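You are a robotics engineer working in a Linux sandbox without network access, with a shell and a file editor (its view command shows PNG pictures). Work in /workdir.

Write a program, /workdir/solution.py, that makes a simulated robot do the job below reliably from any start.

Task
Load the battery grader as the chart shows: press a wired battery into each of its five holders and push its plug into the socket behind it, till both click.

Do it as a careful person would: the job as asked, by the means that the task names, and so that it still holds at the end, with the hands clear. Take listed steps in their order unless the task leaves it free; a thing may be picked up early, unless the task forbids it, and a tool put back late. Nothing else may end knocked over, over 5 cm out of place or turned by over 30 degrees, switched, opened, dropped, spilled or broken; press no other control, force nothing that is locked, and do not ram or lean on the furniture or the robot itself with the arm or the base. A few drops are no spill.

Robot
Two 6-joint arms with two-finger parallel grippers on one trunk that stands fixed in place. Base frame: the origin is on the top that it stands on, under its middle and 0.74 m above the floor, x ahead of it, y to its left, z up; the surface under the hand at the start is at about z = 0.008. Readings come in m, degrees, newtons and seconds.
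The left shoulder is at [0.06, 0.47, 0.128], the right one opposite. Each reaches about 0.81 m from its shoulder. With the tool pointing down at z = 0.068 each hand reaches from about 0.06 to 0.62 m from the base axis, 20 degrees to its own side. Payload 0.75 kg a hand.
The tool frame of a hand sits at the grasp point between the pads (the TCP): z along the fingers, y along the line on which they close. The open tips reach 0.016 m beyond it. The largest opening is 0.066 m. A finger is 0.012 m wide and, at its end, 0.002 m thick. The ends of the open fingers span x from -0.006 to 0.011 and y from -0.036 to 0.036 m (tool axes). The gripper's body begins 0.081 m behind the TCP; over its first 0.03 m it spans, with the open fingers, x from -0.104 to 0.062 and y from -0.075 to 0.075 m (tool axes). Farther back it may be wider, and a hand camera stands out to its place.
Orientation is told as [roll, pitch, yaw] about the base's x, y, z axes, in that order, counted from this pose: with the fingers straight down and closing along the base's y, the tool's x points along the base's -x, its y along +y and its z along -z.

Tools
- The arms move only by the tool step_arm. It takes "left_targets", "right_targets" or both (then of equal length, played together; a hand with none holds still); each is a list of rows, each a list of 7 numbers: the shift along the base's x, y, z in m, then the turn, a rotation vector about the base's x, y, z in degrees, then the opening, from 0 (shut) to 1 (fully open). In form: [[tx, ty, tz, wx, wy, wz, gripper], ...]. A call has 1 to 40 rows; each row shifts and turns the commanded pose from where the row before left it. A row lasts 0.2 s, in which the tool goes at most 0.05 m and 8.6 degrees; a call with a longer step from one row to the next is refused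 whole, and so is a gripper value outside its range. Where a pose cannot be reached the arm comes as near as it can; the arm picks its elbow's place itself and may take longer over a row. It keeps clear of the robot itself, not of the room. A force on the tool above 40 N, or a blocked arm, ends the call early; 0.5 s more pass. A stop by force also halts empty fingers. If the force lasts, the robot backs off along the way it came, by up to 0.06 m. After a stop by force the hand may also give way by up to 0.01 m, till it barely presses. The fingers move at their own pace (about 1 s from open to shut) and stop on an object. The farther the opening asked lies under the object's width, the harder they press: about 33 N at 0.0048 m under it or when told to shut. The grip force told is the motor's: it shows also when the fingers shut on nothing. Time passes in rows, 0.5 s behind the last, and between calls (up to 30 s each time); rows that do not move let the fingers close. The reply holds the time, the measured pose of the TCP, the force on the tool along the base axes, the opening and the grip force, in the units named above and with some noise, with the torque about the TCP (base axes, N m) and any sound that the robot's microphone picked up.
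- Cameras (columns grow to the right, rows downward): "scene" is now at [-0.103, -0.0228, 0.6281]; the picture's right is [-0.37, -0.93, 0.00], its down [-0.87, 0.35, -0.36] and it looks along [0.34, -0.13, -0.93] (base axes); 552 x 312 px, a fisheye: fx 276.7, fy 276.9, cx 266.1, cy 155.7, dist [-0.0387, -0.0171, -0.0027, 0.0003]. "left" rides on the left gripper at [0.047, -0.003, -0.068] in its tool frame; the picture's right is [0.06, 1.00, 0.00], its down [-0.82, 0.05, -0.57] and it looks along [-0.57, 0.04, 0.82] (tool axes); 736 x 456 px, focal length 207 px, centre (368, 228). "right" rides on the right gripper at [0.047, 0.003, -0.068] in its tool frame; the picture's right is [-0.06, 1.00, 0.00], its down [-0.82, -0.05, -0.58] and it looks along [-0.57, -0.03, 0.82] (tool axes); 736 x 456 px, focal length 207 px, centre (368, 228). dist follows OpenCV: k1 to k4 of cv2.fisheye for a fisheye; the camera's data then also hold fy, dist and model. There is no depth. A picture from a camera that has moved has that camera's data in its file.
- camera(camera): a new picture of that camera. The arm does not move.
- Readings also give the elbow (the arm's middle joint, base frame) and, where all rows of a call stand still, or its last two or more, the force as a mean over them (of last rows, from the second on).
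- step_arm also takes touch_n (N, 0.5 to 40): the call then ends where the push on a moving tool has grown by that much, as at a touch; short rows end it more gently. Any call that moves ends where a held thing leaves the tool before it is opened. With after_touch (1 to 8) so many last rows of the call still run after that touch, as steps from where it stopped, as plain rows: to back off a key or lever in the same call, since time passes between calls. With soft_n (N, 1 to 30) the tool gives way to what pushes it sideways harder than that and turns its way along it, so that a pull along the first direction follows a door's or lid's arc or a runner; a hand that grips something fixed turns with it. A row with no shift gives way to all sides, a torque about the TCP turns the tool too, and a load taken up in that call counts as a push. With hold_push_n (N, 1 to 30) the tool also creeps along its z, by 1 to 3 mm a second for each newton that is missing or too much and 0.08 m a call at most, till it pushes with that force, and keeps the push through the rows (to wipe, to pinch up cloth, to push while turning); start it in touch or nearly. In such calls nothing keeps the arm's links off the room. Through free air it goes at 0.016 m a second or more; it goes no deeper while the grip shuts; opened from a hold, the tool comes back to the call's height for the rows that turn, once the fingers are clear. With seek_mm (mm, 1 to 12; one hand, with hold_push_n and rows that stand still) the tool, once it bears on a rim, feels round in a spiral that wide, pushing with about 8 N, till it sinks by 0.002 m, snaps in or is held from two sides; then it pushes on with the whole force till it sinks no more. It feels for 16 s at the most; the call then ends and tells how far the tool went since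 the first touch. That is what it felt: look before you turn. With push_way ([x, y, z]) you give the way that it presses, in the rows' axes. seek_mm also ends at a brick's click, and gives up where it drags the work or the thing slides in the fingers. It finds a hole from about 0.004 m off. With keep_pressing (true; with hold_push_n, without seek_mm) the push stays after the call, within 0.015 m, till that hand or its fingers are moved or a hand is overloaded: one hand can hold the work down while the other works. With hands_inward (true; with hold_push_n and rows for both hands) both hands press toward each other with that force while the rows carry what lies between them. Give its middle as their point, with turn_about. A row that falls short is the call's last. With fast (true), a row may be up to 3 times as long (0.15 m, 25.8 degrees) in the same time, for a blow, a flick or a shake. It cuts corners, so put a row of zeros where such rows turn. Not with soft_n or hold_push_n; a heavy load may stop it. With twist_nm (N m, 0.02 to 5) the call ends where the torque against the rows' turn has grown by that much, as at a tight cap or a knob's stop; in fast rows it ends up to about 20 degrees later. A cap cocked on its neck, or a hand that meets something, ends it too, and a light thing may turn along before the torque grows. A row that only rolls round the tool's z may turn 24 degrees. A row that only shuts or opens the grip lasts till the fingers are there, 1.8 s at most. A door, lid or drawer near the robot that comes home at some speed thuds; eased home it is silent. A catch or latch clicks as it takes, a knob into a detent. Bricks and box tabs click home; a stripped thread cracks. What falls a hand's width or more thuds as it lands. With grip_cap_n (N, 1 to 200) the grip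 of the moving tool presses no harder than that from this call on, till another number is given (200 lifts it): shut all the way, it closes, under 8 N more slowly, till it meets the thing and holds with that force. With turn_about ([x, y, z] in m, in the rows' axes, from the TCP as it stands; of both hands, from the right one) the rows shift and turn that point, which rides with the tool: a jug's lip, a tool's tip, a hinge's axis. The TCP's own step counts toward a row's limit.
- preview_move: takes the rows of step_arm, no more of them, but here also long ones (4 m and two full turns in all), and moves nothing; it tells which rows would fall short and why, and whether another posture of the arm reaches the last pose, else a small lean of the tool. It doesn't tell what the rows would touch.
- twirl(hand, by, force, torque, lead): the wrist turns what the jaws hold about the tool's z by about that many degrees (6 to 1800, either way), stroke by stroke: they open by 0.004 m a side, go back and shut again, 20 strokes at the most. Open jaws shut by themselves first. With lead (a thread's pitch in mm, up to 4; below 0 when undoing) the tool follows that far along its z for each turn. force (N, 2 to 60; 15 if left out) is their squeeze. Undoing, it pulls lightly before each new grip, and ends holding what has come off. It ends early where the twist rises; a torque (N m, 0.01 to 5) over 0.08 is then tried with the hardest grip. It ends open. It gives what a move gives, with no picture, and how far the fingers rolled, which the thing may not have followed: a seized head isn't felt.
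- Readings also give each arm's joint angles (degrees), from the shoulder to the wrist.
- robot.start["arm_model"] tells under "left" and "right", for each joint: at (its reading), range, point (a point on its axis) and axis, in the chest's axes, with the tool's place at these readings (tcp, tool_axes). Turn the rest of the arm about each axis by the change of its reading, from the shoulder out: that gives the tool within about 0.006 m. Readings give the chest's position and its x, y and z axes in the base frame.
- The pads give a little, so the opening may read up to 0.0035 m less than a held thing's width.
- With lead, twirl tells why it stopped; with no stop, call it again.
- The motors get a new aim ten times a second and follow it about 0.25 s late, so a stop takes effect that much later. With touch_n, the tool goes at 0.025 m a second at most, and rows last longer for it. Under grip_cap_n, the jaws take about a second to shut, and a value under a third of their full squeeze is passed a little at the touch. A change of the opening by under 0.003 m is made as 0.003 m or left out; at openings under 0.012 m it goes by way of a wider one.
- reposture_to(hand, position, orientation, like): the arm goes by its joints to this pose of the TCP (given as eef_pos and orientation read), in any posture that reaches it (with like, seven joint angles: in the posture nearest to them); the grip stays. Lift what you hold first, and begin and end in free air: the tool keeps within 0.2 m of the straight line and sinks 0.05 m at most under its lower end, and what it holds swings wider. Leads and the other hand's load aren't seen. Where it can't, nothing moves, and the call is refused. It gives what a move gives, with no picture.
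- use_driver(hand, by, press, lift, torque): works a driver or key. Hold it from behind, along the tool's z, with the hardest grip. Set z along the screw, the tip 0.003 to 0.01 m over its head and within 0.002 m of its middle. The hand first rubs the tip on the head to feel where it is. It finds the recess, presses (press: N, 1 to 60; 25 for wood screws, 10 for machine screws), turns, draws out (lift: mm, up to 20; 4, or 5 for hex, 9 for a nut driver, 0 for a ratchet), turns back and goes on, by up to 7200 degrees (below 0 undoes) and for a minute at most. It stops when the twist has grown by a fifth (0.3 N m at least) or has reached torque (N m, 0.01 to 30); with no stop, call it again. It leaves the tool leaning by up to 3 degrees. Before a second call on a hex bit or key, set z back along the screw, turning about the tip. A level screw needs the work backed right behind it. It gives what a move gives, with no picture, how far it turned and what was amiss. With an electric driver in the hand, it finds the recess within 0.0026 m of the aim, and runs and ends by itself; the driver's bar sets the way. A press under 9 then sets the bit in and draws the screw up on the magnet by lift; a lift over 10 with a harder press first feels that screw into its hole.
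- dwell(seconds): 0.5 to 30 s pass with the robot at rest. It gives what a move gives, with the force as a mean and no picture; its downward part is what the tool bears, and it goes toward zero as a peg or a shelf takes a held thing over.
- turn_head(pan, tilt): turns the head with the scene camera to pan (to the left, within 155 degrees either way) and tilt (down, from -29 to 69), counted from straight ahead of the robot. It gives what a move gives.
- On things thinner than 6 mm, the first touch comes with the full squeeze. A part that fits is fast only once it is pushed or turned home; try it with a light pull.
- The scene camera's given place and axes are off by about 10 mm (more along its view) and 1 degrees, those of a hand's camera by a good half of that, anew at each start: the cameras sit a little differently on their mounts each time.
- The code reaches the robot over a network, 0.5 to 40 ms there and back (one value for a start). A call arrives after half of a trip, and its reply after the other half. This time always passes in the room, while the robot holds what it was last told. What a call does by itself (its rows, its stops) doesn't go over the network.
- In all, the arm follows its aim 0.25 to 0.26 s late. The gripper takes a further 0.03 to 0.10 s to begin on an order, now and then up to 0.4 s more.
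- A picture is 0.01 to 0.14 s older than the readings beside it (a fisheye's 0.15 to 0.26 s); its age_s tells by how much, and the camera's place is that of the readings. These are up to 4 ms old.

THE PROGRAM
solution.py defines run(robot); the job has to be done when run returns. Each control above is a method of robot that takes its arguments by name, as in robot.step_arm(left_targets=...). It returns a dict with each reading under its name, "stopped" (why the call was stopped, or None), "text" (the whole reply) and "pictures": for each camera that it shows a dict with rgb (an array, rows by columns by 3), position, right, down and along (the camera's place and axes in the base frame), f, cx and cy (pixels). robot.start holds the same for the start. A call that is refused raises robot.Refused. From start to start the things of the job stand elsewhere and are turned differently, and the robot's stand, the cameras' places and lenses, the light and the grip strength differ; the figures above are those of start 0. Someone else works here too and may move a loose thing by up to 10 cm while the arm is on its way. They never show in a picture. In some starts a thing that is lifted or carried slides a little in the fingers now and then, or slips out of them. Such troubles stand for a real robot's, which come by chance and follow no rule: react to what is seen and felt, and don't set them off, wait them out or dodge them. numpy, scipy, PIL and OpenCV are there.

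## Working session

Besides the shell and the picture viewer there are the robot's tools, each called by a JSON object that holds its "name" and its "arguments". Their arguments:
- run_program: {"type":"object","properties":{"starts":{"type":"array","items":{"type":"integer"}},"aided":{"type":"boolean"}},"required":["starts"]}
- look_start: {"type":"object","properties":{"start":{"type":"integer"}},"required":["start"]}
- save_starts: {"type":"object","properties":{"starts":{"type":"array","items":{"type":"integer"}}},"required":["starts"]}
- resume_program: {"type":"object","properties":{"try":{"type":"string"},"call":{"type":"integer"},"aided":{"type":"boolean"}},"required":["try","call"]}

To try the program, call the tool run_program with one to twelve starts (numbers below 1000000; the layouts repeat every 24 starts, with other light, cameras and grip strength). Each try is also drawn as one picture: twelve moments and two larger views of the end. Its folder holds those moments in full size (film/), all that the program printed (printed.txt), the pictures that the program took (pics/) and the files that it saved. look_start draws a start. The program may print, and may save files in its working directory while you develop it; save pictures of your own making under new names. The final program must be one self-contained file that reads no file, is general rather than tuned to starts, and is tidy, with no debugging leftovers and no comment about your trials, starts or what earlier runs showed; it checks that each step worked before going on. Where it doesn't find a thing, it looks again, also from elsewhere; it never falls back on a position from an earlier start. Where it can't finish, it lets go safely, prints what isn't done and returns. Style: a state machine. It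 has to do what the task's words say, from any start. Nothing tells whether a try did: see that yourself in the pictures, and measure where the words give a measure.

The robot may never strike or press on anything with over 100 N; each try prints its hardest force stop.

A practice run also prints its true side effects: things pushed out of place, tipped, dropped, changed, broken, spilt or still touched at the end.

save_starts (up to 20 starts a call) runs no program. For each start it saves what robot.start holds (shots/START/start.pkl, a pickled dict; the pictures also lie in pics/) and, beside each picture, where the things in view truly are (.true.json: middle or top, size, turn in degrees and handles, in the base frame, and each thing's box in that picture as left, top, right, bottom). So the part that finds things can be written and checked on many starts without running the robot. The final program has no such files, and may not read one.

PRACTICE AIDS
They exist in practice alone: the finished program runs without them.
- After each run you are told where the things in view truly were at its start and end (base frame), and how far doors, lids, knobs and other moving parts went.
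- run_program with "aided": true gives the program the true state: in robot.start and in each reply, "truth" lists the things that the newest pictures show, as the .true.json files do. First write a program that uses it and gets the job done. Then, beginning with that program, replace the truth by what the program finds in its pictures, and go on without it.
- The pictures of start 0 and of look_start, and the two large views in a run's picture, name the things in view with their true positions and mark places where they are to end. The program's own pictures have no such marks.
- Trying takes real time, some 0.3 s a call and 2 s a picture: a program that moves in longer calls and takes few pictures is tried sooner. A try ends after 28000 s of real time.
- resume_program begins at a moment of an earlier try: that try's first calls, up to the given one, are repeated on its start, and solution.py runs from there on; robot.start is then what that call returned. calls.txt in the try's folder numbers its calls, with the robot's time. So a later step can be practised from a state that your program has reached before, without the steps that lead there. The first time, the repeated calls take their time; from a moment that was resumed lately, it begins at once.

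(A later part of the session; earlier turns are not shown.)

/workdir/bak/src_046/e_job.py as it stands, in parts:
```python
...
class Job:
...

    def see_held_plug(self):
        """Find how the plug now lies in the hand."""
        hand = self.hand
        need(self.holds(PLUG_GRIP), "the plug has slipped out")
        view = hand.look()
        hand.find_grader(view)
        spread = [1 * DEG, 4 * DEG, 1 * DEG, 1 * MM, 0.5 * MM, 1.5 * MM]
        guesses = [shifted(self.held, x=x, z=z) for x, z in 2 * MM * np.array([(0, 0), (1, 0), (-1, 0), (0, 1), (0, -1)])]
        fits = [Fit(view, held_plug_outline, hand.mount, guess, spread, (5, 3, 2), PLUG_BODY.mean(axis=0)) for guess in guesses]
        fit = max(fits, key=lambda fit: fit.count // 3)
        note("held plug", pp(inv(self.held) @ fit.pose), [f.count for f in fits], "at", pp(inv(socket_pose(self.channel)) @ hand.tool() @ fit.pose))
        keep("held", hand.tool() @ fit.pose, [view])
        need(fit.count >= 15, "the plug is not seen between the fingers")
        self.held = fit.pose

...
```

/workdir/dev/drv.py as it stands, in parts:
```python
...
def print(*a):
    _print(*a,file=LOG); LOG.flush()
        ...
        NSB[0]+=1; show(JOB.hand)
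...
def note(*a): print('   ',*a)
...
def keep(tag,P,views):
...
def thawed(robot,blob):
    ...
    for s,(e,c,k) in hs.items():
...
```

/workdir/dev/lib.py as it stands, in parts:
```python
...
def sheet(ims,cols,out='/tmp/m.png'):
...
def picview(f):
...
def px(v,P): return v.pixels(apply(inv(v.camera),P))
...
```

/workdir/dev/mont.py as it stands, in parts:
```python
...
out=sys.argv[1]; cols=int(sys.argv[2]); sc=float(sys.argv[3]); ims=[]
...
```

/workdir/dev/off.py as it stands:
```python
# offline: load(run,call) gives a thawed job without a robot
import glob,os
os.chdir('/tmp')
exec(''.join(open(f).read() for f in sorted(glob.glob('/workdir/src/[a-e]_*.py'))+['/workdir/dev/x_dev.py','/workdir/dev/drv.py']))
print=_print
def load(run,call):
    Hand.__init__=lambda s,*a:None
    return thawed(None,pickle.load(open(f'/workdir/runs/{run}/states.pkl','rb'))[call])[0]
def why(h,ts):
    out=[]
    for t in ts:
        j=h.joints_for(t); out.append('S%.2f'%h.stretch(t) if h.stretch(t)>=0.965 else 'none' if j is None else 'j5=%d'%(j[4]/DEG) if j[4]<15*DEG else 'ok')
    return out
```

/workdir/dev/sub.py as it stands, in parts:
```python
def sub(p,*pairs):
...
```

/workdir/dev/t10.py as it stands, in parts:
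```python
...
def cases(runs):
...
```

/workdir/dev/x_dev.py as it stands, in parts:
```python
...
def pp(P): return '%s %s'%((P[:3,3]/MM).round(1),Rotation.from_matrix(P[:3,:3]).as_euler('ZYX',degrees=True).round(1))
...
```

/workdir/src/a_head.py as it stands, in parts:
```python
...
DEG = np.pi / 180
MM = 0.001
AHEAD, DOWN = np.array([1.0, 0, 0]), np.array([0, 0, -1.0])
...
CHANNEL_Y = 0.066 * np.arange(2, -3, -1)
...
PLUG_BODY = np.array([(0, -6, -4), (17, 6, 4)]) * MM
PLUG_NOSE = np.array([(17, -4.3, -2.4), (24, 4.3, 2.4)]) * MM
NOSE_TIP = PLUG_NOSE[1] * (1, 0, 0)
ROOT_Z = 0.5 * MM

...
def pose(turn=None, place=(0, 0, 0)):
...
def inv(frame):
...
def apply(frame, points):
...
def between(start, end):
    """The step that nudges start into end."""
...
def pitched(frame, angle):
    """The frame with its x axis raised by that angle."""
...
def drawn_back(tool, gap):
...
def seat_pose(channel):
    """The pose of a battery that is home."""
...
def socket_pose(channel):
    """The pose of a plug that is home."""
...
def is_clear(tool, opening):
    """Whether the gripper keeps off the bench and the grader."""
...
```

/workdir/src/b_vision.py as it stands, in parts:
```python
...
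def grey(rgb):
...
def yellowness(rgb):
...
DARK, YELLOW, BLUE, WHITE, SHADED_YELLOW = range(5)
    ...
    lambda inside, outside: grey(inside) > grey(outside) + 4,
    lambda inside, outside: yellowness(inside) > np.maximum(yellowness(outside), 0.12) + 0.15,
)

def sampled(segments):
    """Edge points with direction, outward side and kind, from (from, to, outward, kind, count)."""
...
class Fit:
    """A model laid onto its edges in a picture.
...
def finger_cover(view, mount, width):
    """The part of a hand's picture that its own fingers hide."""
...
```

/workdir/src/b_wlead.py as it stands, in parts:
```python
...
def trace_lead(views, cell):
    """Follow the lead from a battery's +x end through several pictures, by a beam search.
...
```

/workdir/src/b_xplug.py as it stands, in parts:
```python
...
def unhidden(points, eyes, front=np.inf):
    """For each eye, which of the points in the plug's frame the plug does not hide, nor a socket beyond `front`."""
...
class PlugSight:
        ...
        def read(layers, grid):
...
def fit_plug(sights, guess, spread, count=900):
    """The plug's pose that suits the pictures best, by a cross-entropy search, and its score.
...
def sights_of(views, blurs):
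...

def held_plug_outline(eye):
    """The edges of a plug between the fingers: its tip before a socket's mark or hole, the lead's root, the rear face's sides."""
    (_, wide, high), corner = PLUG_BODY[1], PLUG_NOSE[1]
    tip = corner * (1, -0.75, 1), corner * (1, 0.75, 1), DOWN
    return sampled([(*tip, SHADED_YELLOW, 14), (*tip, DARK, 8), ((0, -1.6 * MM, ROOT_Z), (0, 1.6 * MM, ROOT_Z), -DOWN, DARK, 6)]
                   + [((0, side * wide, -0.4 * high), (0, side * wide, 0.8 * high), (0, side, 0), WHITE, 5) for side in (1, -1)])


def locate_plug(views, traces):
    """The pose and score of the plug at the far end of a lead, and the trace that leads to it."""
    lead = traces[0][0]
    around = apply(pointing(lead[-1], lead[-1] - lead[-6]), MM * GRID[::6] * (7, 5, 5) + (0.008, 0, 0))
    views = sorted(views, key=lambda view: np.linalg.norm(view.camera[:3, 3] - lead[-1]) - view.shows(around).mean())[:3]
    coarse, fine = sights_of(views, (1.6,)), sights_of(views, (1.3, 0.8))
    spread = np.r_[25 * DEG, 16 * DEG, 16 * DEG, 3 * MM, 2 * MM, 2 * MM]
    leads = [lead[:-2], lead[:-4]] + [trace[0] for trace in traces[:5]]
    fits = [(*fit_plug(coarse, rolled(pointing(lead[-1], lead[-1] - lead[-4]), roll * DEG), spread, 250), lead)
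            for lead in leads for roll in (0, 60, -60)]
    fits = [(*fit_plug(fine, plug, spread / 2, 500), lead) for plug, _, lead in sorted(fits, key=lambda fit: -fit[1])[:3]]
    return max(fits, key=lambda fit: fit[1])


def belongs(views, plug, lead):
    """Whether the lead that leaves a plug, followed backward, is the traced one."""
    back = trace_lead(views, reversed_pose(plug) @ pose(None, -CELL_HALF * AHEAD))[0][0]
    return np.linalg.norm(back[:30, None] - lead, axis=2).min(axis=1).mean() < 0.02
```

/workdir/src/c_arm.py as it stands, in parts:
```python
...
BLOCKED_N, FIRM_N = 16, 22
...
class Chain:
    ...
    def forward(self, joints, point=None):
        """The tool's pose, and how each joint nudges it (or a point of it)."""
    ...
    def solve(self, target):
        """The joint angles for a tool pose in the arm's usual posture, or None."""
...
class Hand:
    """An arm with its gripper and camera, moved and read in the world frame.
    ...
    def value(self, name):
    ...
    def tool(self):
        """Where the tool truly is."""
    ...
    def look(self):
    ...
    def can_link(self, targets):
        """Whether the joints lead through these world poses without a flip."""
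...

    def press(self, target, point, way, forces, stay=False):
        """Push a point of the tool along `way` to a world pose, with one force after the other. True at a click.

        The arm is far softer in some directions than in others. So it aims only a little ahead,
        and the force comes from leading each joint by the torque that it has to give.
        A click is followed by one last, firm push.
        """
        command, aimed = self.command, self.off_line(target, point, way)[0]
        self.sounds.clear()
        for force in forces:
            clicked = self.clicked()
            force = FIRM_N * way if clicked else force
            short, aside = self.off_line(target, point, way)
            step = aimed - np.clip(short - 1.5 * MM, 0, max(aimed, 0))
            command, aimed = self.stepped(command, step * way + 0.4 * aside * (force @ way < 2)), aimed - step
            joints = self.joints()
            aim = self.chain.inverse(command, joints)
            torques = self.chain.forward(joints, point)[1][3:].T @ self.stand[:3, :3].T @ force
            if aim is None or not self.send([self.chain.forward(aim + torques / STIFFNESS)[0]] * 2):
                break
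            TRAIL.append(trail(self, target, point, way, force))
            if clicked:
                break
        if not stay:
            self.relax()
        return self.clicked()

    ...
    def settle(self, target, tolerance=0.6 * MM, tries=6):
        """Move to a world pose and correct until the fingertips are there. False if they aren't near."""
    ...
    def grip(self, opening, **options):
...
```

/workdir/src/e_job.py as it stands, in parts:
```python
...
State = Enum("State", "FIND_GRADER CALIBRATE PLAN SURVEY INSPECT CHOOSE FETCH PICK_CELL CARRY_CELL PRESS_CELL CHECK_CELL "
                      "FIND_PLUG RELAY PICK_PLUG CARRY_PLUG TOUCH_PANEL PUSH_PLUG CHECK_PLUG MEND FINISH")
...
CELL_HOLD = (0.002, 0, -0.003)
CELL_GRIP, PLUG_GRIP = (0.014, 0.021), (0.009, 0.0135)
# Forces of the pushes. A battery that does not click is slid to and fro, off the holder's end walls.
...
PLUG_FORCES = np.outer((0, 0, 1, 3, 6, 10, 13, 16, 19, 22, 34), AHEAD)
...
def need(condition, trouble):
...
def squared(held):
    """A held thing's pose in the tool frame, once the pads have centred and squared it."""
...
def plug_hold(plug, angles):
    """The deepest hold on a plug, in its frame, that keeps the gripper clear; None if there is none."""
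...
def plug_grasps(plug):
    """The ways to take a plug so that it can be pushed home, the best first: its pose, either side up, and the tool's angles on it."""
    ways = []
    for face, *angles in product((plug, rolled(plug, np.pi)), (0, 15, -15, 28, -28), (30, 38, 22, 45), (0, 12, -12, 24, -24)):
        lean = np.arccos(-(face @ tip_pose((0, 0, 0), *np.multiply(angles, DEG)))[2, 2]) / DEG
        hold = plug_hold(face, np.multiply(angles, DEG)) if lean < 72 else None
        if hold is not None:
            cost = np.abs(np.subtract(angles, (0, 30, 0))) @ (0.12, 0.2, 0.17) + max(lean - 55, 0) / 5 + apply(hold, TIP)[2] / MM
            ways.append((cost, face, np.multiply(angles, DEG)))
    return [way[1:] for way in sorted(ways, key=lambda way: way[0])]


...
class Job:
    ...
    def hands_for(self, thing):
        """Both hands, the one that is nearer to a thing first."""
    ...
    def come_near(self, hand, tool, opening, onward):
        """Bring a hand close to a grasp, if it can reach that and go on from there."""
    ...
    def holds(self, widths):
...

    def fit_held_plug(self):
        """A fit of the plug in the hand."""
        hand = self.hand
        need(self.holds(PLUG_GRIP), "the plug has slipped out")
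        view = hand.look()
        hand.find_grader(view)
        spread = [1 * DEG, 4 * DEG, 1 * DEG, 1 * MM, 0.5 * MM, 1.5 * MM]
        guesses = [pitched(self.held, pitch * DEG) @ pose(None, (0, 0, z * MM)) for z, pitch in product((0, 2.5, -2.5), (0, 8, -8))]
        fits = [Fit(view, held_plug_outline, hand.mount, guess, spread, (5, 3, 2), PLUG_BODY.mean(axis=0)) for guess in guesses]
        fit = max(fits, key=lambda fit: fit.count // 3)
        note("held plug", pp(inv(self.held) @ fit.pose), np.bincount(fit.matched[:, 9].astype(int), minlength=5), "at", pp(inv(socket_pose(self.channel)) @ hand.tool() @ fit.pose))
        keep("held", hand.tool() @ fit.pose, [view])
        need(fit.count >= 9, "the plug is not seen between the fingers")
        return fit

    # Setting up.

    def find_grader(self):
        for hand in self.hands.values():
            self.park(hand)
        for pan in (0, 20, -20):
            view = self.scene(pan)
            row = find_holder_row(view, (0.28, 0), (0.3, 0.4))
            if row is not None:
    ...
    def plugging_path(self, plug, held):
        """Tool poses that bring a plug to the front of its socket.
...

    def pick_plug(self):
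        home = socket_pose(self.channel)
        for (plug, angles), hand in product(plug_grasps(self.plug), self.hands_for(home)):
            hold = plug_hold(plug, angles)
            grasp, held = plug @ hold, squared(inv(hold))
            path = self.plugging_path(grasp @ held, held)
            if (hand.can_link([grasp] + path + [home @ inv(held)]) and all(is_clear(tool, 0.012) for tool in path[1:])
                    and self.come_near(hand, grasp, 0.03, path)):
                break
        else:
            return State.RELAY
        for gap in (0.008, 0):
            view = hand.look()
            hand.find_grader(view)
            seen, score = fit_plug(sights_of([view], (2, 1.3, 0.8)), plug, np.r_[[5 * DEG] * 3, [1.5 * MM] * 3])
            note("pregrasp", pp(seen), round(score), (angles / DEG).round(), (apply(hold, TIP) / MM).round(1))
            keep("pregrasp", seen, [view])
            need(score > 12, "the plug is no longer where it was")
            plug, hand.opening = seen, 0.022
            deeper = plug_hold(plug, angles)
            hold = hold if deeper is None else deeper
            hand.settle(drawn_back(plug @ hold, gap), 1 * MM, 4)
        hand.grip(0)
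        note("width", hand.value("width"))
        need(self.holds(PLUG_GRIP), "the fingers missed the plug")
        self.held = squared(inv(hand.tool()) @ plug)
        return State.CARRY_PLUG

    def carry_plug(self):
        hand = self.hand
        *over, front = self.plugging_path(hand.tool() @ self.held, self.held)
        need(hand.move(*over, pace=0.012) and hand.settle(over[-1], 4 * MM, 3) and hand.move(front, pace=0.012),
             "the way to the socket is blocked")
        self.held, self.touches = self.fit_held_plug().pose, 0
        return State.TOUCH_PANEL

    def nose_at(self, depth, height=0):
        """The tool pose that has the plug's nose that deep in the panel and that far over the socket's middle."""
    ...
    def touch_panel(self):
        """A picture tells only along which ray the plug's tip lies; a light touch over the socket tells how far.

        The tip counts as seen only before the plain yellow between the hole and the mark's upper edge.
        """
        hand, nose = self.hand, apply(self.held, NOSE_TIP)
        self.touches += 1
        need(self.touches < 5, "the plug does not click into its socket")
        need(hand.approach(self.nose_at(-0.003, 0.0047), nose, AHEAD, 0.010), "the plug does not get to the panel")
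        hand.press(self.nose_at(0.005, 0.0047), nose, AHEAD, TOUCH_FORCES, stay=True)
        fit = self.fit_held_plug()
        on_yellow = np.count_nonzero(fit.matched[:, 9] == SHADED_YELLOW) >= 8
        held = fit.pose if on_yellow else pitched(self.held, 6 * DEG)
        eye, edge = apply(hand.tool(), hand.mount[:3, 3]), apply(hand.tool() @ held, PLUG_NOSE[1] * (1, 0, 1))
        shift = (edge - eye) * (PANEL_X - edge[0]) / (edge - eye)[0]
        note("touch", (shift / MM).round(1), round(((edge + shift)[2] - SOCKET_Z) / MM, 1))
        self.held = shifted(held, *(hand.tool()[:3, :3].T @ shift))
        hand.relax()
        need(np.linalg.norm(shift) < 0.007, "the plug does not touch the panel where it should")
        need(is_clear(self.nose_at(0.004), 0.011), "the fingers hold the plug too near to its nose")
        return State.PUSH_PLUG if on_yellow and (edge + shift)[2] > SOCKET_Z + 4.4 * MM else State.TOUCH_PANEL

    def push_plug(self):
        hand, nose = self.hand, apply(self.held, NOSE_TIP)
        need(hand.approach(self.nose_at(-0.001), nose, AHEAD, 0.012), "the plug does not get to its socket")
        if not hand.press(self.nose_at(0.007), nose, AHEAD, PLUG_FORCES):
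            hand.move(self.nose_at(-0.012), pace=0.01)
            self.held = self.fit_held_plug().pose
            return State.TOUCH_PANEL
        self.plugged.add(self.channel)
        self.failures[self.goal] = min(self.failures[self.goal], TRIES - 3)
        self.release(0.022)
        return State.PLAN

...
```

```bash
cd /workdir; cat dev/sub.py; cat > /tmp/ed.py <<'E'
exec(open('/workdir/dev/sub.py').read())
sub('/workdir/src/b_vision.py',
("""    lambda inside, outside: yellowness(inside) > np.maximum(yellowness(outside), 0.12) + 0.15,
""","""    lambda inside, outside: (yellowness(inside) > np.maximum(yellowness(outside), 0.12) + 0.15) & (grey(outside) > 0.6 * grey(inside)),
"""))
sub('/workdir/src/b_xplug.py',
(("def held_plug_outline","def locate_plug"),'''def held_plug_outline(eye):
    """The edges of a plug between the fingers, seen from behind: its front before a socket's mark or hole, its rear, the lead's root."""
    (long, wide, high), front = PLUG_BODY[1], PLUG_NOSE[1]
    if not unhidden(front[None] * (1, 0, 1), eye[None]).all():
        front = np.array([long, front[1], high])
    tip = front * (1, -0.75, 1), front * (1, 0.75, 1), DOWN
    segments = [(*tip, SHADED_YELLOW, 14), (*tip, DARK, 8), (ROOT_CORNER * (1, -0.64, 1), ROOT_CORNER * (1, 0.64, 1), -DOWN, DARK, 6)]
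    for side in (1, -1):
        segments += [((long, side * 0.83 * wide, high), (long, side * 0.89 * wide, high), DOWN, SHADED_YELLOW, 2),
                     ((0, side * wide, -0.4 * high), (0, side * wide, 0.8 * high), (0, side, 0), WHITE, 5),
                     ((0, -0.75 * wide, high), (0, 0.75 * wide, high), side * DOWN, DARK, 5),
                     (ROOT_CORNER * (1, side, -0.4), ROOT_CORNER * (1, side, -2), (0, side, 0), DARK, 3)]
    return sampled(segments)


def fit_held_plug(view, mount, guess):
    """The fit of a plug between the fingers that finds the most edges and strays least from a guess in the tool frame."""
    def score(fit):
        return fit.count - np.linalg.norm(between(guess, fit.pose).reshape(2, 3), axis=1) @ (0.25 / DEG, 0.8 / MM)

    spread = [1 * DEG, 4 * DEG, 1 * DEG, 1 * MM, 0.5 * MM, 1.5 * MM]
    starts = [pitched(guess, pitch * DEG) @ pose(None, (x * MM, 0, z * MM))
              for x, z in ((0, 0), (2, 1.5), (-2, -1.5), (4, 3), (-4, -3), (-7, -3)) for pitch in range(-24, 24, 8)]
    return max((Fit(view, held_plug_outline, mount, start, spread, (5, 3, 2), PLUG_BODY.mean(axis=0)) for start in starts), key=score)


'''))
sub('/workdir/src/a_head.py',("ROOT_Z = 0.5 * MM","ROOT_CORNER = np.array([0, 2.5, 0.5]) * MM"))
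sub('/workdir/src/e_job.py',
(("    def fit_held_plug(self):","    # Setting up."),'''    def see_held_plug(self):
        """A fit of the plug in the hand."""
        hand = self.hand
        need(self.holds(PLUG_GRIP), "the plug has slipped out")
        view = hand.look()
        hand.find_grader(view)
        fit = fit_held_plug(view, hand.mount, self.held)
        note("held plug", pp(inv(self.held) @ fit.pose), np.bincount(fit.matched[:, 9].astype(int), minlength=5), "at", pp(inv(socket_pose(self.channel)) @ hand.tool() @ fit.pose))
        keep("held", hand.tool() @ fit.pose, [view])
        need(fit.count >= 9, "the plug is not seen between the fingers")
        return fit

'''),
("(0, 12, -12, 24, -24)):","(0, 9, -9)):"),
("@ (0.12, 0.2, 0.17)","@ (0.12, 0.2, 0.25)"),
("(0.009, 0.0135)","(0.009, 0.012)"),
(("    def pick_plug(self):","    def carry_plug"),'''    def come_to_plug(self):
        """Bring a hand close to the best grasp on the plug that it can carry on from. Gives that grasp, or None."""
        home = socket_pose(self.channel)
        for (plug, angles), hand in product(plug_grasps(self.plug), self.hands_for(home)):
            hold = plug_hold(plug, angles)
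            grasp, held = plug @ hold, squared(inv(hold))
            path = self.plugging_path(grasp @ held, held)
            if (hand.can_link([grasp] + path + [home @ inv(held)]) and all(is_clear(tool, 0.012) for tool in path[1:])
                    and self.come_near(hand, grasp, 0.03, path)):
                return plug, angles, hold
        return None

    def see_plug(self, guess, doubt):
        """The pose of the plug before the open fingers."""
        view = self.hand.look()
        self.hand.find_grader(view)
        plug, score = fit_plug(sights_of([view], (2, 1.3, 0.8)), guess, np.r_[5 * DEG, doubt, 5 * DEG, [1.5 * MM] * 3])
        note("pregrasp", pp(plug), round(score))
        keep("pregrasp", plug, [view])
        need(score > 12, "the plug is no longer where it was")
        return plug

    def pick_plug(self):
        for _ in range(2):
            grasp = self.come_to_plug()
            if grasp is None:
                return State.RELAY
            guess, angles, hold = grasp
            self.plug = self.see_plug(guess, 10 * DEG)
            if not angles[::2].any() or np.linalg.norm(between(guess, self.plug)[:3]) < 10 * DEG:
                break
        hand = self.hand
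        hand.opening = 0.022
        hand.settle(drawn_back(self.plug @ hold, 0.008), 1 * MM, 4)
        plug = self.see_plug(self.plug, 5 * DEG)
        deeper = plug_hold(plug, angles)
        hand.settle(plug @ (hold if deeper is None else deeper), 1 * MM, 4)
        hand.grip(0)
        note("width", hand.value("width"), (angles / DEG).round(), (apply(inv(plug), hand.tip()) / MM).round(1))
        need(self.holds(PLUG_GRIP), "the fingers do not have the plug by its sides")
        self.held = squared(inv(hand.tool()) @ plug)
        return State.CARRY_PLUG

'''),
("self.fit_held_plug().pose, 0","self.see_held_plug().pose, 0"),
("fit = self.fit_held_plug()","fit = self.see_held_plug()"),
("self.held = self.fit_held_plug().pose","self.held = self.see_held_plug().pose"),
("is_clear(self.nose_at(0.004), 0.011)","is_clear(self.nose_at(0.003), 0.011)"),
("nose, AHEAD, PLUG_FORCES):","nose, AHEAD, PLUG_FORCES, entered=6.3 * MM):"),
)
sub('/workdir/src/c_arm.py',
("def press(self, target, point, way, forces, stay=False):","def press(self, target, point, way, forces, entered=np.inf, stay=False):"),
("        A click is followed by one last, firm push.\n","        A click is followed by one last, firm push. It does not push firmly while more than `entered` short.\n"),
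("            step = aimed - np.clip(short","            if short > entered and force @ way >= FIRM_N and not clicked:\n                break\n            step = aimed - np.clip(short"))
E
python3 /tmp/ed.py; dev/mk.sh dev/x_dev.py dev/drv.py; dev/lg.sh 050_start13 395 600 | cut -c1-150
```

```text
def sub(p,*pairs):
    s=open(p).read()
    for a,b in pairs:
        if isinstance(a,tuple):
            i=s.index(a[0]); j=s.index(a[1],i); s=s[:i]+b+s[j:]
        else:
            assert s.count(a)==1,(p,a,s.count(a)); s=s.replace(a,b)
    open(p,'w').write(s)
CHECK_CELL 399 left 0
    seat [ 1.6 -0.  -0.4] [0.1 2.5 0. ] [52, 53] 1.1
FIND_PLUG 406 left 0
    lead 3 0.53 0 [ 0.115 -0.1   -0.014]
    plug 3 [110.2  36.7  20.3] [-61.1  20.7  35.9] 121
PICK_PLUG 415 left 0
    pregrasp [110.3  36.8  20. ] [-60.7  19.9  35.4] 55 [15. 38. 12.] [7. 0. 0.]
    pregrasp [110.6  36.7  19.8] [-60.7  19.9  36.4] 55 [15. 38. 12.] [7. 0. 0.]
    width 0.0
PICK_PLUG: the fingers missed the plug
    left tip [100.1  25.9  29.3] rot [ 35.5 -45.3 -68.1] F [-15.2  26.5  20. ] w 0.0 g 25.0 n 423
CHECK_CELL 427 left 0
    seat [ 1.5 -0.1 -0.2] [0.  2.5 0. ] [51, 52] 1.2
FIND_PLUG 433 left 0
    lead 3 0.54 0 [ 0.115 -0.099 -0.014]
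    plug 3 [110.4  36.8  20.2] [-62.   20.7  34.9] 122
PICK_PLUG 442 left 0
    pregrasp [110.8  36.7  19.7] [-63.2  19.3  34.7] 50 [15. 38. 12.] [7. 0. 0.]
    pregrasp [110.2  36.3  20.3] [-60.6  20.7  35.6] 53 [15. 38. 12.] [7. 0. 0.]
    width 0.0
PICK_PLUG: the fingers missed the plug
    left tip [105.   28.6  28.2] rot [ 35.1 -43.5 -67.7] F [-9.7 16.  20.5] w 0.0 g 25.1 n 453
CHECK_CELL 457 left 0
    seat [0.9 0.  0.9] [-0.1  2.4 -0. ] [52, 51] 2.3
FIND_PLUG 464 right 1
    lead 3 0.43 0 [0.074 0.    0.005]
    plug 3 [86.8 51.3 34.6] [-163.4  -64.3    9.8] -16
    lead 6 0.36 0 [ 0.073 -0.002 -0.006]
    plug 6 [68.4 63.4 19.7] [-170.     2.6  -85.2] -10
    lead 9 0.13 0 [ 0.073 -0.002 -0.002]
    lead 12 0.16 0 [ 0.074 -0.002 -0.002]
    lead 15 0.18 0 [ 0.073 -0.003 -0.001]
    plug 15 [73.3 55.5 15.7] [165.1 -20.   76.8] -10
RELAY 511 right 1
    pinch 0.095 [112.6  39.5  12.8] [83.8 46.8  0. ] [ 84.   5. -25.] [ -0.  35. -25.]
CHECK_CELL 526 right 1
    seat [1.1 0.  0.4] [-0.1  1.4 -0. ] [58, 52] 1.2
FIND_PLUG 533 right 1
    lead 3 0.18 0 [ 0.038 -0.016  0.108]
    lead 6 0.11 0 [ 0.036 -0.01   0.074]
    lead 9 0.06 0 [ 0.053 -0.013  0.088]
FIND_PLUG: the lead cannot be followed
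    right tip [ 59.2  73.2 110.5] rot [ 0.3 -5.   0.1] F [-2.7 -4.3 -0.6] w 0.0655 g 0.2 n 563
CHECK_CELL 567 right 1
    seat [1.3 0.  0.2] [0.  1.5 0. ] [52, 54] 1.0
FIND_PLUG 573 right 4
    lead 3 0.62 1 [0.155 0.005 0.054]
    plug 3 [ 150.6 -126.2   78.3] [  2.8 -22.6  -3.5] 84
PICK_PLUG 583 right 4
    pregrasp [ 151.1 -126.3   77.3] [  2.8 -25.5  -0.4] 61 [ 0. 30.  0.] [ 9.   0.  -4.5]
    pregrasp [ 150.7 -126.1   77.6] [  2.4 -26.4   1.6] 49 [ 0. 30.  0.] [ 9.   0.  -4.5]
    width 0.0109
CARRY_PLUG 595 right 4
    held plug [-0.1 -0.1  0. ] [ 0.  -0.3  0.1] [14  0  0 10  0] at [-27.6   1.9   7.7] [-0.5 -1.1  0.2]
TOUCH_PANEL 599 right 4
    held plug [-0.1 -0.1  0.1] [ 0.  -0.8  0.3] [10 14  0 10  0] at [-6.1  1.   3.9] [0.2 0.2 0.6]
    touch [-0.7  0.   0.4] 8.7
```

```bash
cd /workdir; ls runs/050_start13/pics | wc -l; ls runs/050_start13/pics | sed -n '1,6p'; sed -n '404,425p;530,545p' runs/050_start13/calls.txt | cut -c1-150; cat dev/mont.py; du -sh runs; df -h . | tail -1
```

```text
1032
000_left.json
000_left.png
000_right.json
000_right.png
000_scene.json
000_scene.png
404 449.6 s preview_move
405 450.9 s step_arm
406 450.9 s camera
407 451.0 s preview_move
408 452.9 s step_arm
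409 452.9 s camera
410 453.0 s preview_move
411 454.7 s step_arm
412 454.7 s camera
413 454.8 s preview_move
414 456.5 s step_arm
415 456.5 s camera
416 464.9 s preview_move
417 468.2 s step_arm
418 469.6 s step_arm
419 469.6 s camera
420 471.8 s step_arm
421 471.9 s camera
422 473.9 s step_arm
423 475.1 s step_arm
424 476.2 s step_arm
425 477.3 s step_arm
530 607.1 s camera
531 607.2 s preview_move
532 608.5 s step_arm
533 608.5 s camera
534 609.5 s step_arm
535 609.5 s preview_move
536 611.0 s step_arm
537 611.0 s camera
538 611.1 s preview_move
539 612.4 s step_arm
540 612.4 s camera
541 612.5 s preview_move
542 613.8 s step_arm
543 613.8 s camera
544 615.5 s step_arm
545 615.5 s preview_move
import cv2,sys,numpy as np
# usage: mont.py out cols scale files...   (hand pictures are turned upright)
out=sys.argv[1]; cols=int(sys.argv[2]); sc=float(sys.argv[3]); ims=[]
for f in sys.argv[4:]:
    crop=None
    if '@' in f: f,c=f.split('@'); crop=[int(x) for x in c.split(',')]
    im=cv2.imread(f)
    if crop: im=im[crop[1]:crop[3],crop[0]:crop[2]]
    if 'left' in f or 'right' in f: im=cv2.rotate(im,cv2.ROTATE_180)
    im=cv2.resize(im,None,fx=sc,fy=sc,interpolation=cv2.INTER_CUBIC if sc>1 else cv2.INTER_AREA)
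    cv2.putText(im,f.split('/')[-1][:-4],(5,15),0,0.5,(0,255,255),1); ims.append(im)
H=max(i.shape[0] for i in ims);W=max(i.shape[1] for i in ims)
ims=[cv2.copyMakeBorder(i,0,H-i.shape[0],0,W-i.shape[1],0) for i in ims]
while len(ims)%cols: ims.append(np.zeros_like(ims[0]))
cv2.imwrite(out,np.vstack([np.hstack(ims[i:i+cols]) for i in range(0,len(ims),cols)]))
3.0G	runs
/dev/vda        252G  4.7G   77G   6% /
```

```bash
cd /workdir; cat > dev/pc.py <<'E'
# usage: pc.py run cols scale crop call call ... : the program's pictures taken at or just after these calls
import sys,glob,subprocess
run,cols,sc,crop=sys.argv[1:5]
P=sorted(f for f in glob.glob(f'/workdir/runs/{run}/pics/*.png') if '/000_' not in f)
C=[int(l.split()[0]) for l in open(f'/workdir/runs/{run}/calls.txt') if l.split()[-1]=='camera']
C=C[len(C)-len(P):]
fs=[next(p for p,c in zip(P,C) if c>=int(n)) for n in sys.argv[5:]]
subprocess.run(['python3','/workdir/dev/mont.py','/tmp/m.png',cols,sc]+[f+('' if crop=='-' else '@'+crop) for f in fs]); print(len(P),len(C))
E
python3 dev/pc.py 050_start13 3 1.5 190,60,550,400 409 421 467 470 515 521 533 537 540
```

```text
513 513
```

View /tmp/m.png

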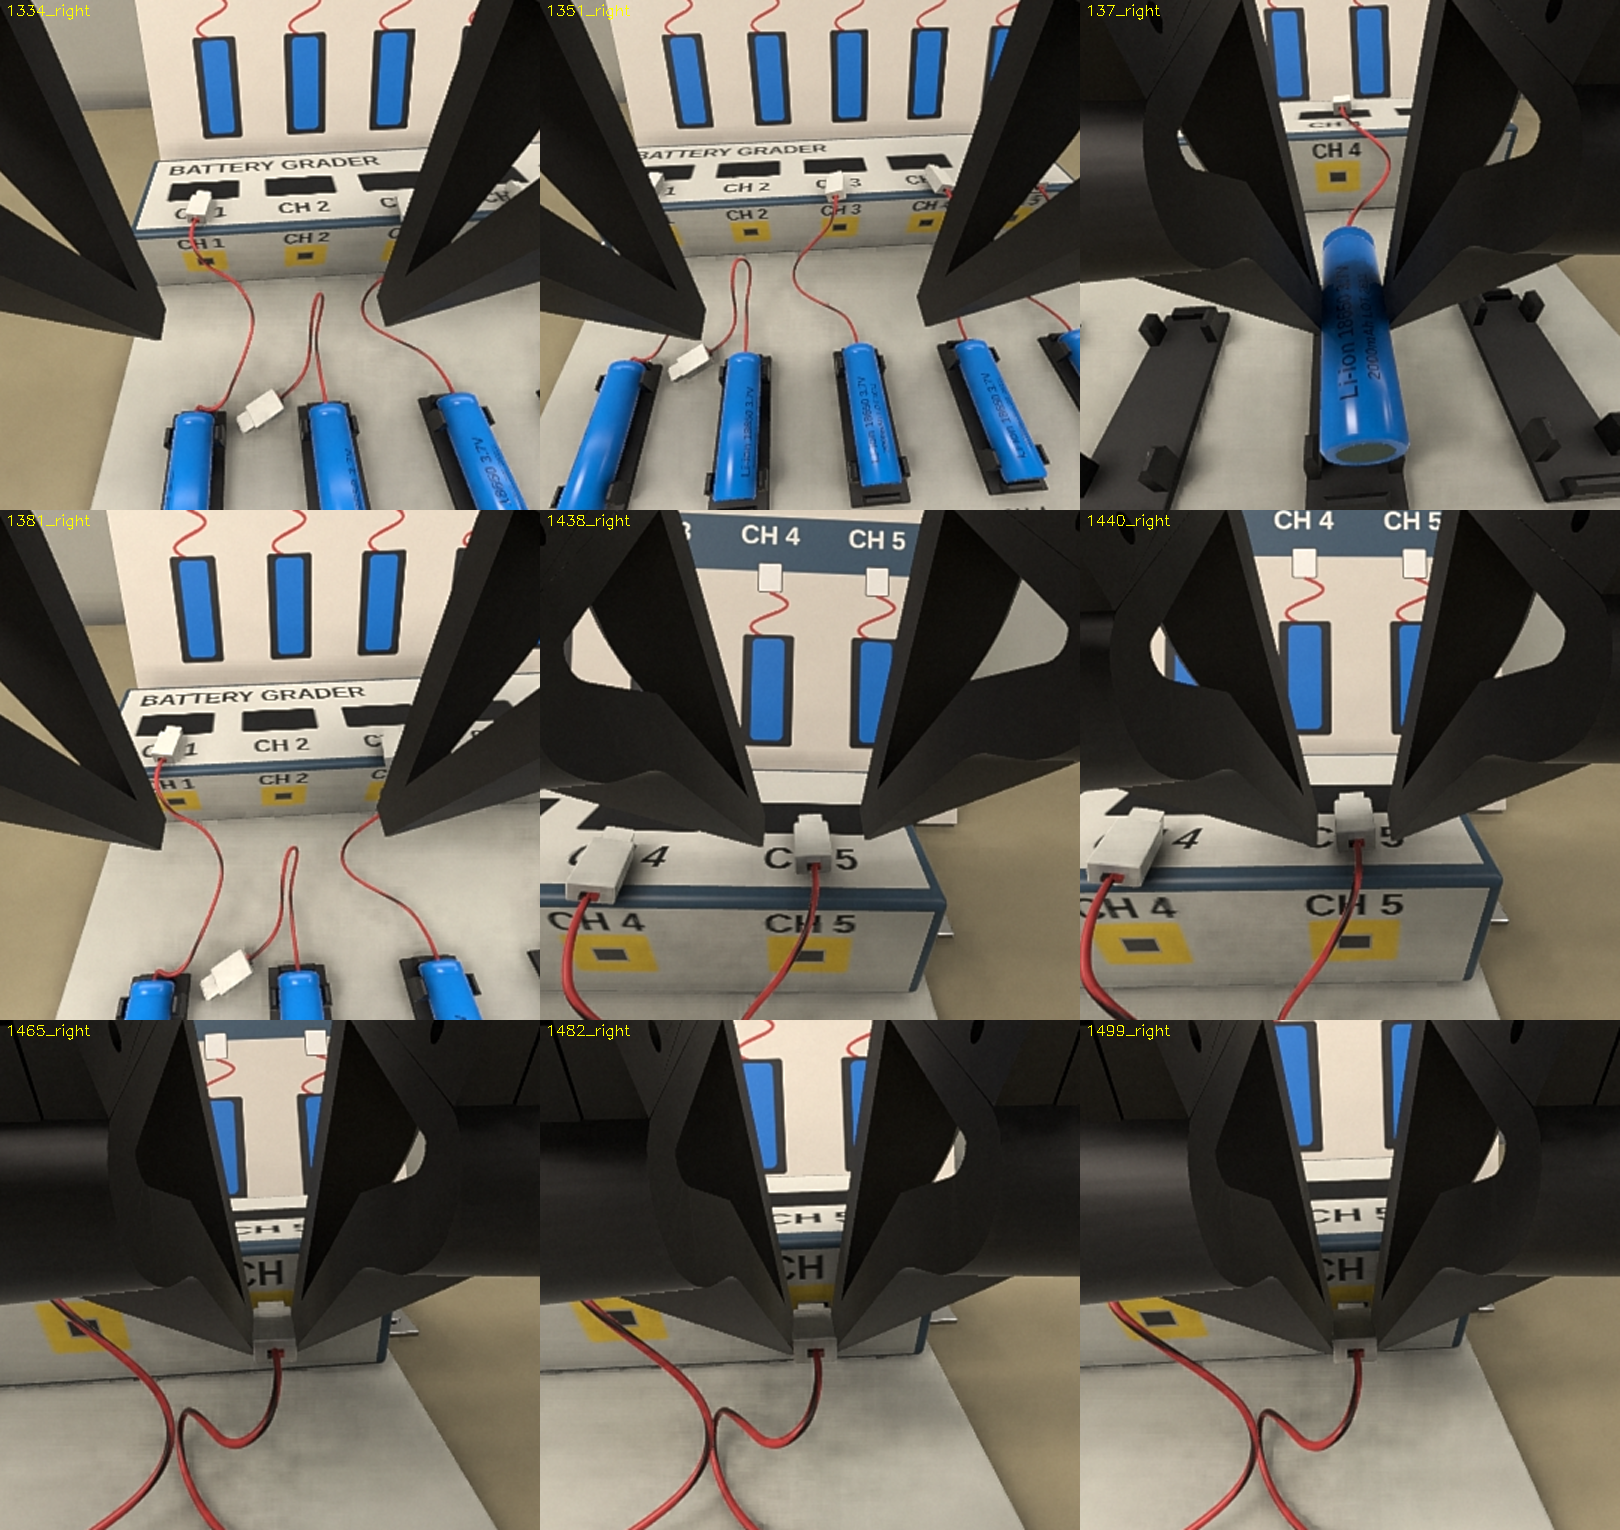

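```bash
cd /workdir; cat > dev/pc.py <<'E'
# usage: pc.py run cols scale crop call call ... : the program's pictures taken at or just after these calls
import sys,glob,subprocess
run,cols,sc,crop=sys.argv[1:5]
P=sorted((int(f.split('/')[-1].split('_')[0]),f) for f in glob.glob(f'/workdir/runs/{run}/pics/*.png'))
fs=[next(p for c,p in P if c>=int(n)) for n in sys.argv[5:]]
subprocess.run(['python3','/workdir/dev/mont.py','/tmp/m.png',cols,sc]+[f+('' if crop=='-' else '@'+crop) for f in fs])
E
cat >> dev/off.py <<'E'
import json
exec('def crop'+open('/workdir/dev/lib.py').read().split('def crop')[1]); exec('def wire'+open('/workdir/dev/t6.py').read().split('def wire')[1].split('def along')[0])
def views_at(run,n0,n1):
    S=pickle.load(open(f'/workdir/runs/{run}/states.pkl','rb')); Hand.__init__=lambda s,*a:None
    job=thawed(None,S[min(k for k in S if k>n0)])[0]; out=[]
    for c,f in sorted((int(f.split('/')[-1].split('_')[0]),f) for f in glob.glob(f'/workdir/runs/{run}/pics/*t.png')):
        if n0<c<=n1:
            h=job.hands[f[:-4].split('_')[-1]]; v=picview(f)
            m0=inv(h.chain.tool)@picview(f'/workdir/runs/{run}/pics/000_{h.side}.png').told
            j=h.chain.solve(v.told@inv(m0)); cam=h.stand@h.chain.forward(j+h.zeros)[0]@h.trim@h.mount
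            fit=Fit(v,grader_outline,cam,np.eye(4),np.r_[[1*DEG]*3,[3*MM]*3],(10,6,3,2),cam[:3,3])
            v.camera=inv(fit.pose)@cam if fit.count>=25 else cam; v.cover=finger_cover(v,h.mount,0.0655); v.n=c; v.count=fit.count; out.append(v)
    return out
def polyline(v,L,col=(0,255,0)):
    p=px(v,L); return [(a,(a+b)/2,col) for a,b in zip(p,p[1:])]
E
for r in 13 22 4; do grep -h -B5 "cannot be followed" runs/050_start$r/log.txt | grep -E "^FIND_PLUG [0-9]" | tr '\n' ';'; echo; done
cat > /tmp/t.py <<'E'
exec(open('/workdir/dev/off.py').read())
ims=[]; CASES=[]
for run,n0,n1,ch in (('050_start13',464,490,1),('050_start13',533,563,1),('050_start13',1253,1283,1),('050_start22',2456,2486,None),('050_start4',2241,2271,None),('050_start4',3105,3135,None)):
    S=pickle.load(open(f'/workdir/runs/{run}/states.pkl','rb')); k=max(k for k in S if k<=n0+5); ch=pickle.loads(S[k])[1]['channel']
    V=views_at(run,k,n1); L,sc=trace_lead(V[:3],seat_pose(ch))[0]; print(run,k,ch,[v.count for v in V],sc); CASES.append((run,k,ch,V))
    for v in V[:3]: ims.append(crop(v,px(v,(0.085,CHANNEL_Y[ch],0.03)),90,1.45,polyline(v,L)))
sheet(ims,6); pickle.dump([(r,k,c,[v.__dict__ for v in V]) for r,k,c,V in CASES],open('/tmp/cases.pkl','wb'))
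E
python3 /tmp/t.py
```

```text
FIND_PLUG 533 right 1;FIND_PLUG 1293 right 1;FIND_PLUG 2871 right 1;
FIND_PLUG 2457 right 3;FIND_PLUG 2495 right 3;
FIND_PLUG 2244 left 1;FIND_PLUG 3108 left 1;
050_start13 464 1 [125, 91, 97, 118, 76, 104] 0.10552411152261883
050_start13 533 1 [156, 147, 98, 115, 107, 142, 97, 94, 78] 0.4062448780010325
050_start13 1243 1 [65, 58] 0.2614883463652092
050_start22 2457 3 [91, 85] -0.19420909599694347
050_start4 2244 1 [70, 68] 0.3347642160055765
050_start4 3108 1 [102, 85, 84] 0.5013528663072315
```

View /tmp/m.png

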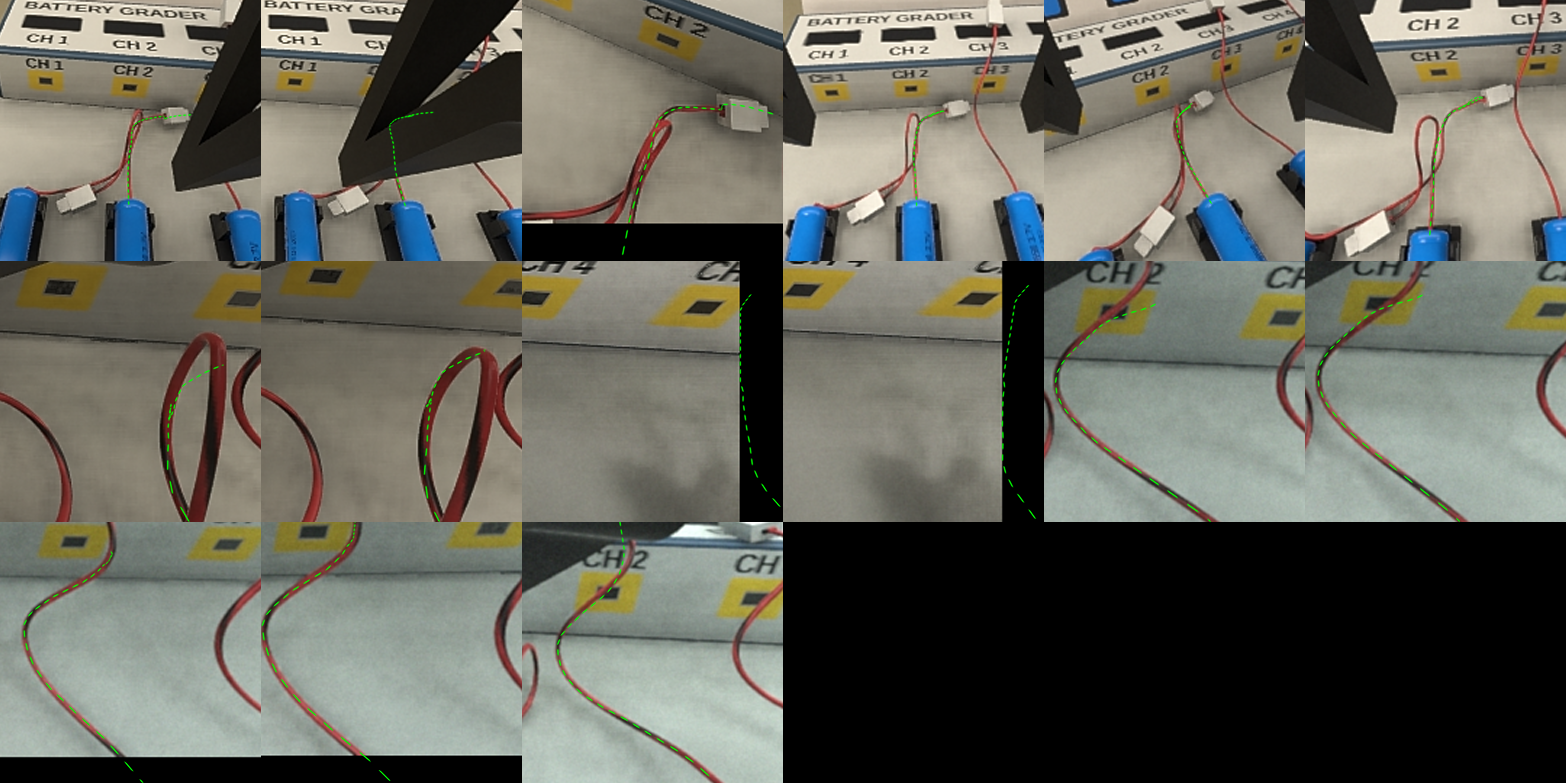

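```bash
cd /workdir; ls runs/050_start13/pics | grep png | sort -n | sed -n '1,30p' | tr '\n' ' '; grep camera runs/050_start13/calls.txt | head -27 | cut -d' ' -f1 | tr '\n' ' '; tail -1 runs/050_start13/calls.txt; ls runs/050_start13/pics | sort -n | tail -1
```

```text
000_left.png 000_right.png 000_scene.png 005_scene.png 007_left.png 010_left.png 012_left.png 014_left.png 020_right.png 022_right.png 024_right.png 027_right.png 032_scene.png 035_right.png 039_right.png 042_right.png 045_right.png 048_right.png 052_right.png 055_right.png 059_right.png 062_right.png 065_right.png 071_left.png 075_left.png 078_left.png 081_left.png 084_left.png 088_left.png 091_left.png 4 6 8 10 12 16 18 20 22 26 29 32 35 38 41 44 47 50 53 56 61 64 67 70 73 76 79 3224 3306.4 s step_arm
3294_right.png
```

```bash
cd /workdir; cat > dev/picmap.py <<'E'
def picmap(run):
    import glob
    P=[f for c,f in sorted((int(f.split('/')[-1].split('_')[0]),f) for f in glob.glob(f'/workdir/runs/{run}/pics/*.png')) if c>0]
    C=[int(l.split()[0]) for l in open(f'/workdir/runs/{run}/calls.txt') if l.split()[-1]=='camera']
    return list(zip(C[len(C)-len(P):],P))
E
python3 - <<'E'
s=open('/workdir/dev/pc.py').read()
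i=s.index('P=sorted'); j=s.index('\n',i); s=s[:i]+"exec(open('/workdir/dev/picmap.py').read()); P=picmap(run)"+s[j:]
open('/workdir/dev/pc.py','w').write(s)
s=open('/workdir/dev/off.py').read()
i=s.index('    for c,f in sorted('); j=s.index('\n',i); s=s[:i]+"    for c,f in picmap(run):"+s[j:]
s=s.replace("import json","import json; exec(open('/workdir/dev/picmap.py').read())").replace("if n0<c<=n1:","if n0<c<=n1 and 'scene' not in f:")
open('/workdir/dev/off.py','w').write(s)
E
sed -i "s/1253,1283/1293,1323/" /tmp/t.py; sed -i 's/0.03)),90,1.45/0.03)),170,0.8/' /tmp/t.py; python3 /tmp/t.py
```

```text
050_start13 464 1 [94, 118, 106, 141, 98, 97, 162, 156] 0.42543545400206256
050_start13 533 1 [94, 121, 108, 96, 119, 104, 147, 104, 105] 0.18101641032632831
050_start13 1293 1 [94, 116, 105, 101, 113, 109, 97, 109, 106] 0.17984751257280654
050_start22 2457 3 [142, 133, 126, 144, 124, 104, 142, 126, 104] -0.2565934313903616
050_start4 2244 1 [135, 136, 137, 123, 126, 139, 131, 125, 122] 0.18385978977095302
050_start4 3108 1 [137, 135, 133, 121, 125, 133, 133, 121, 119] 0.17550012100883047
```

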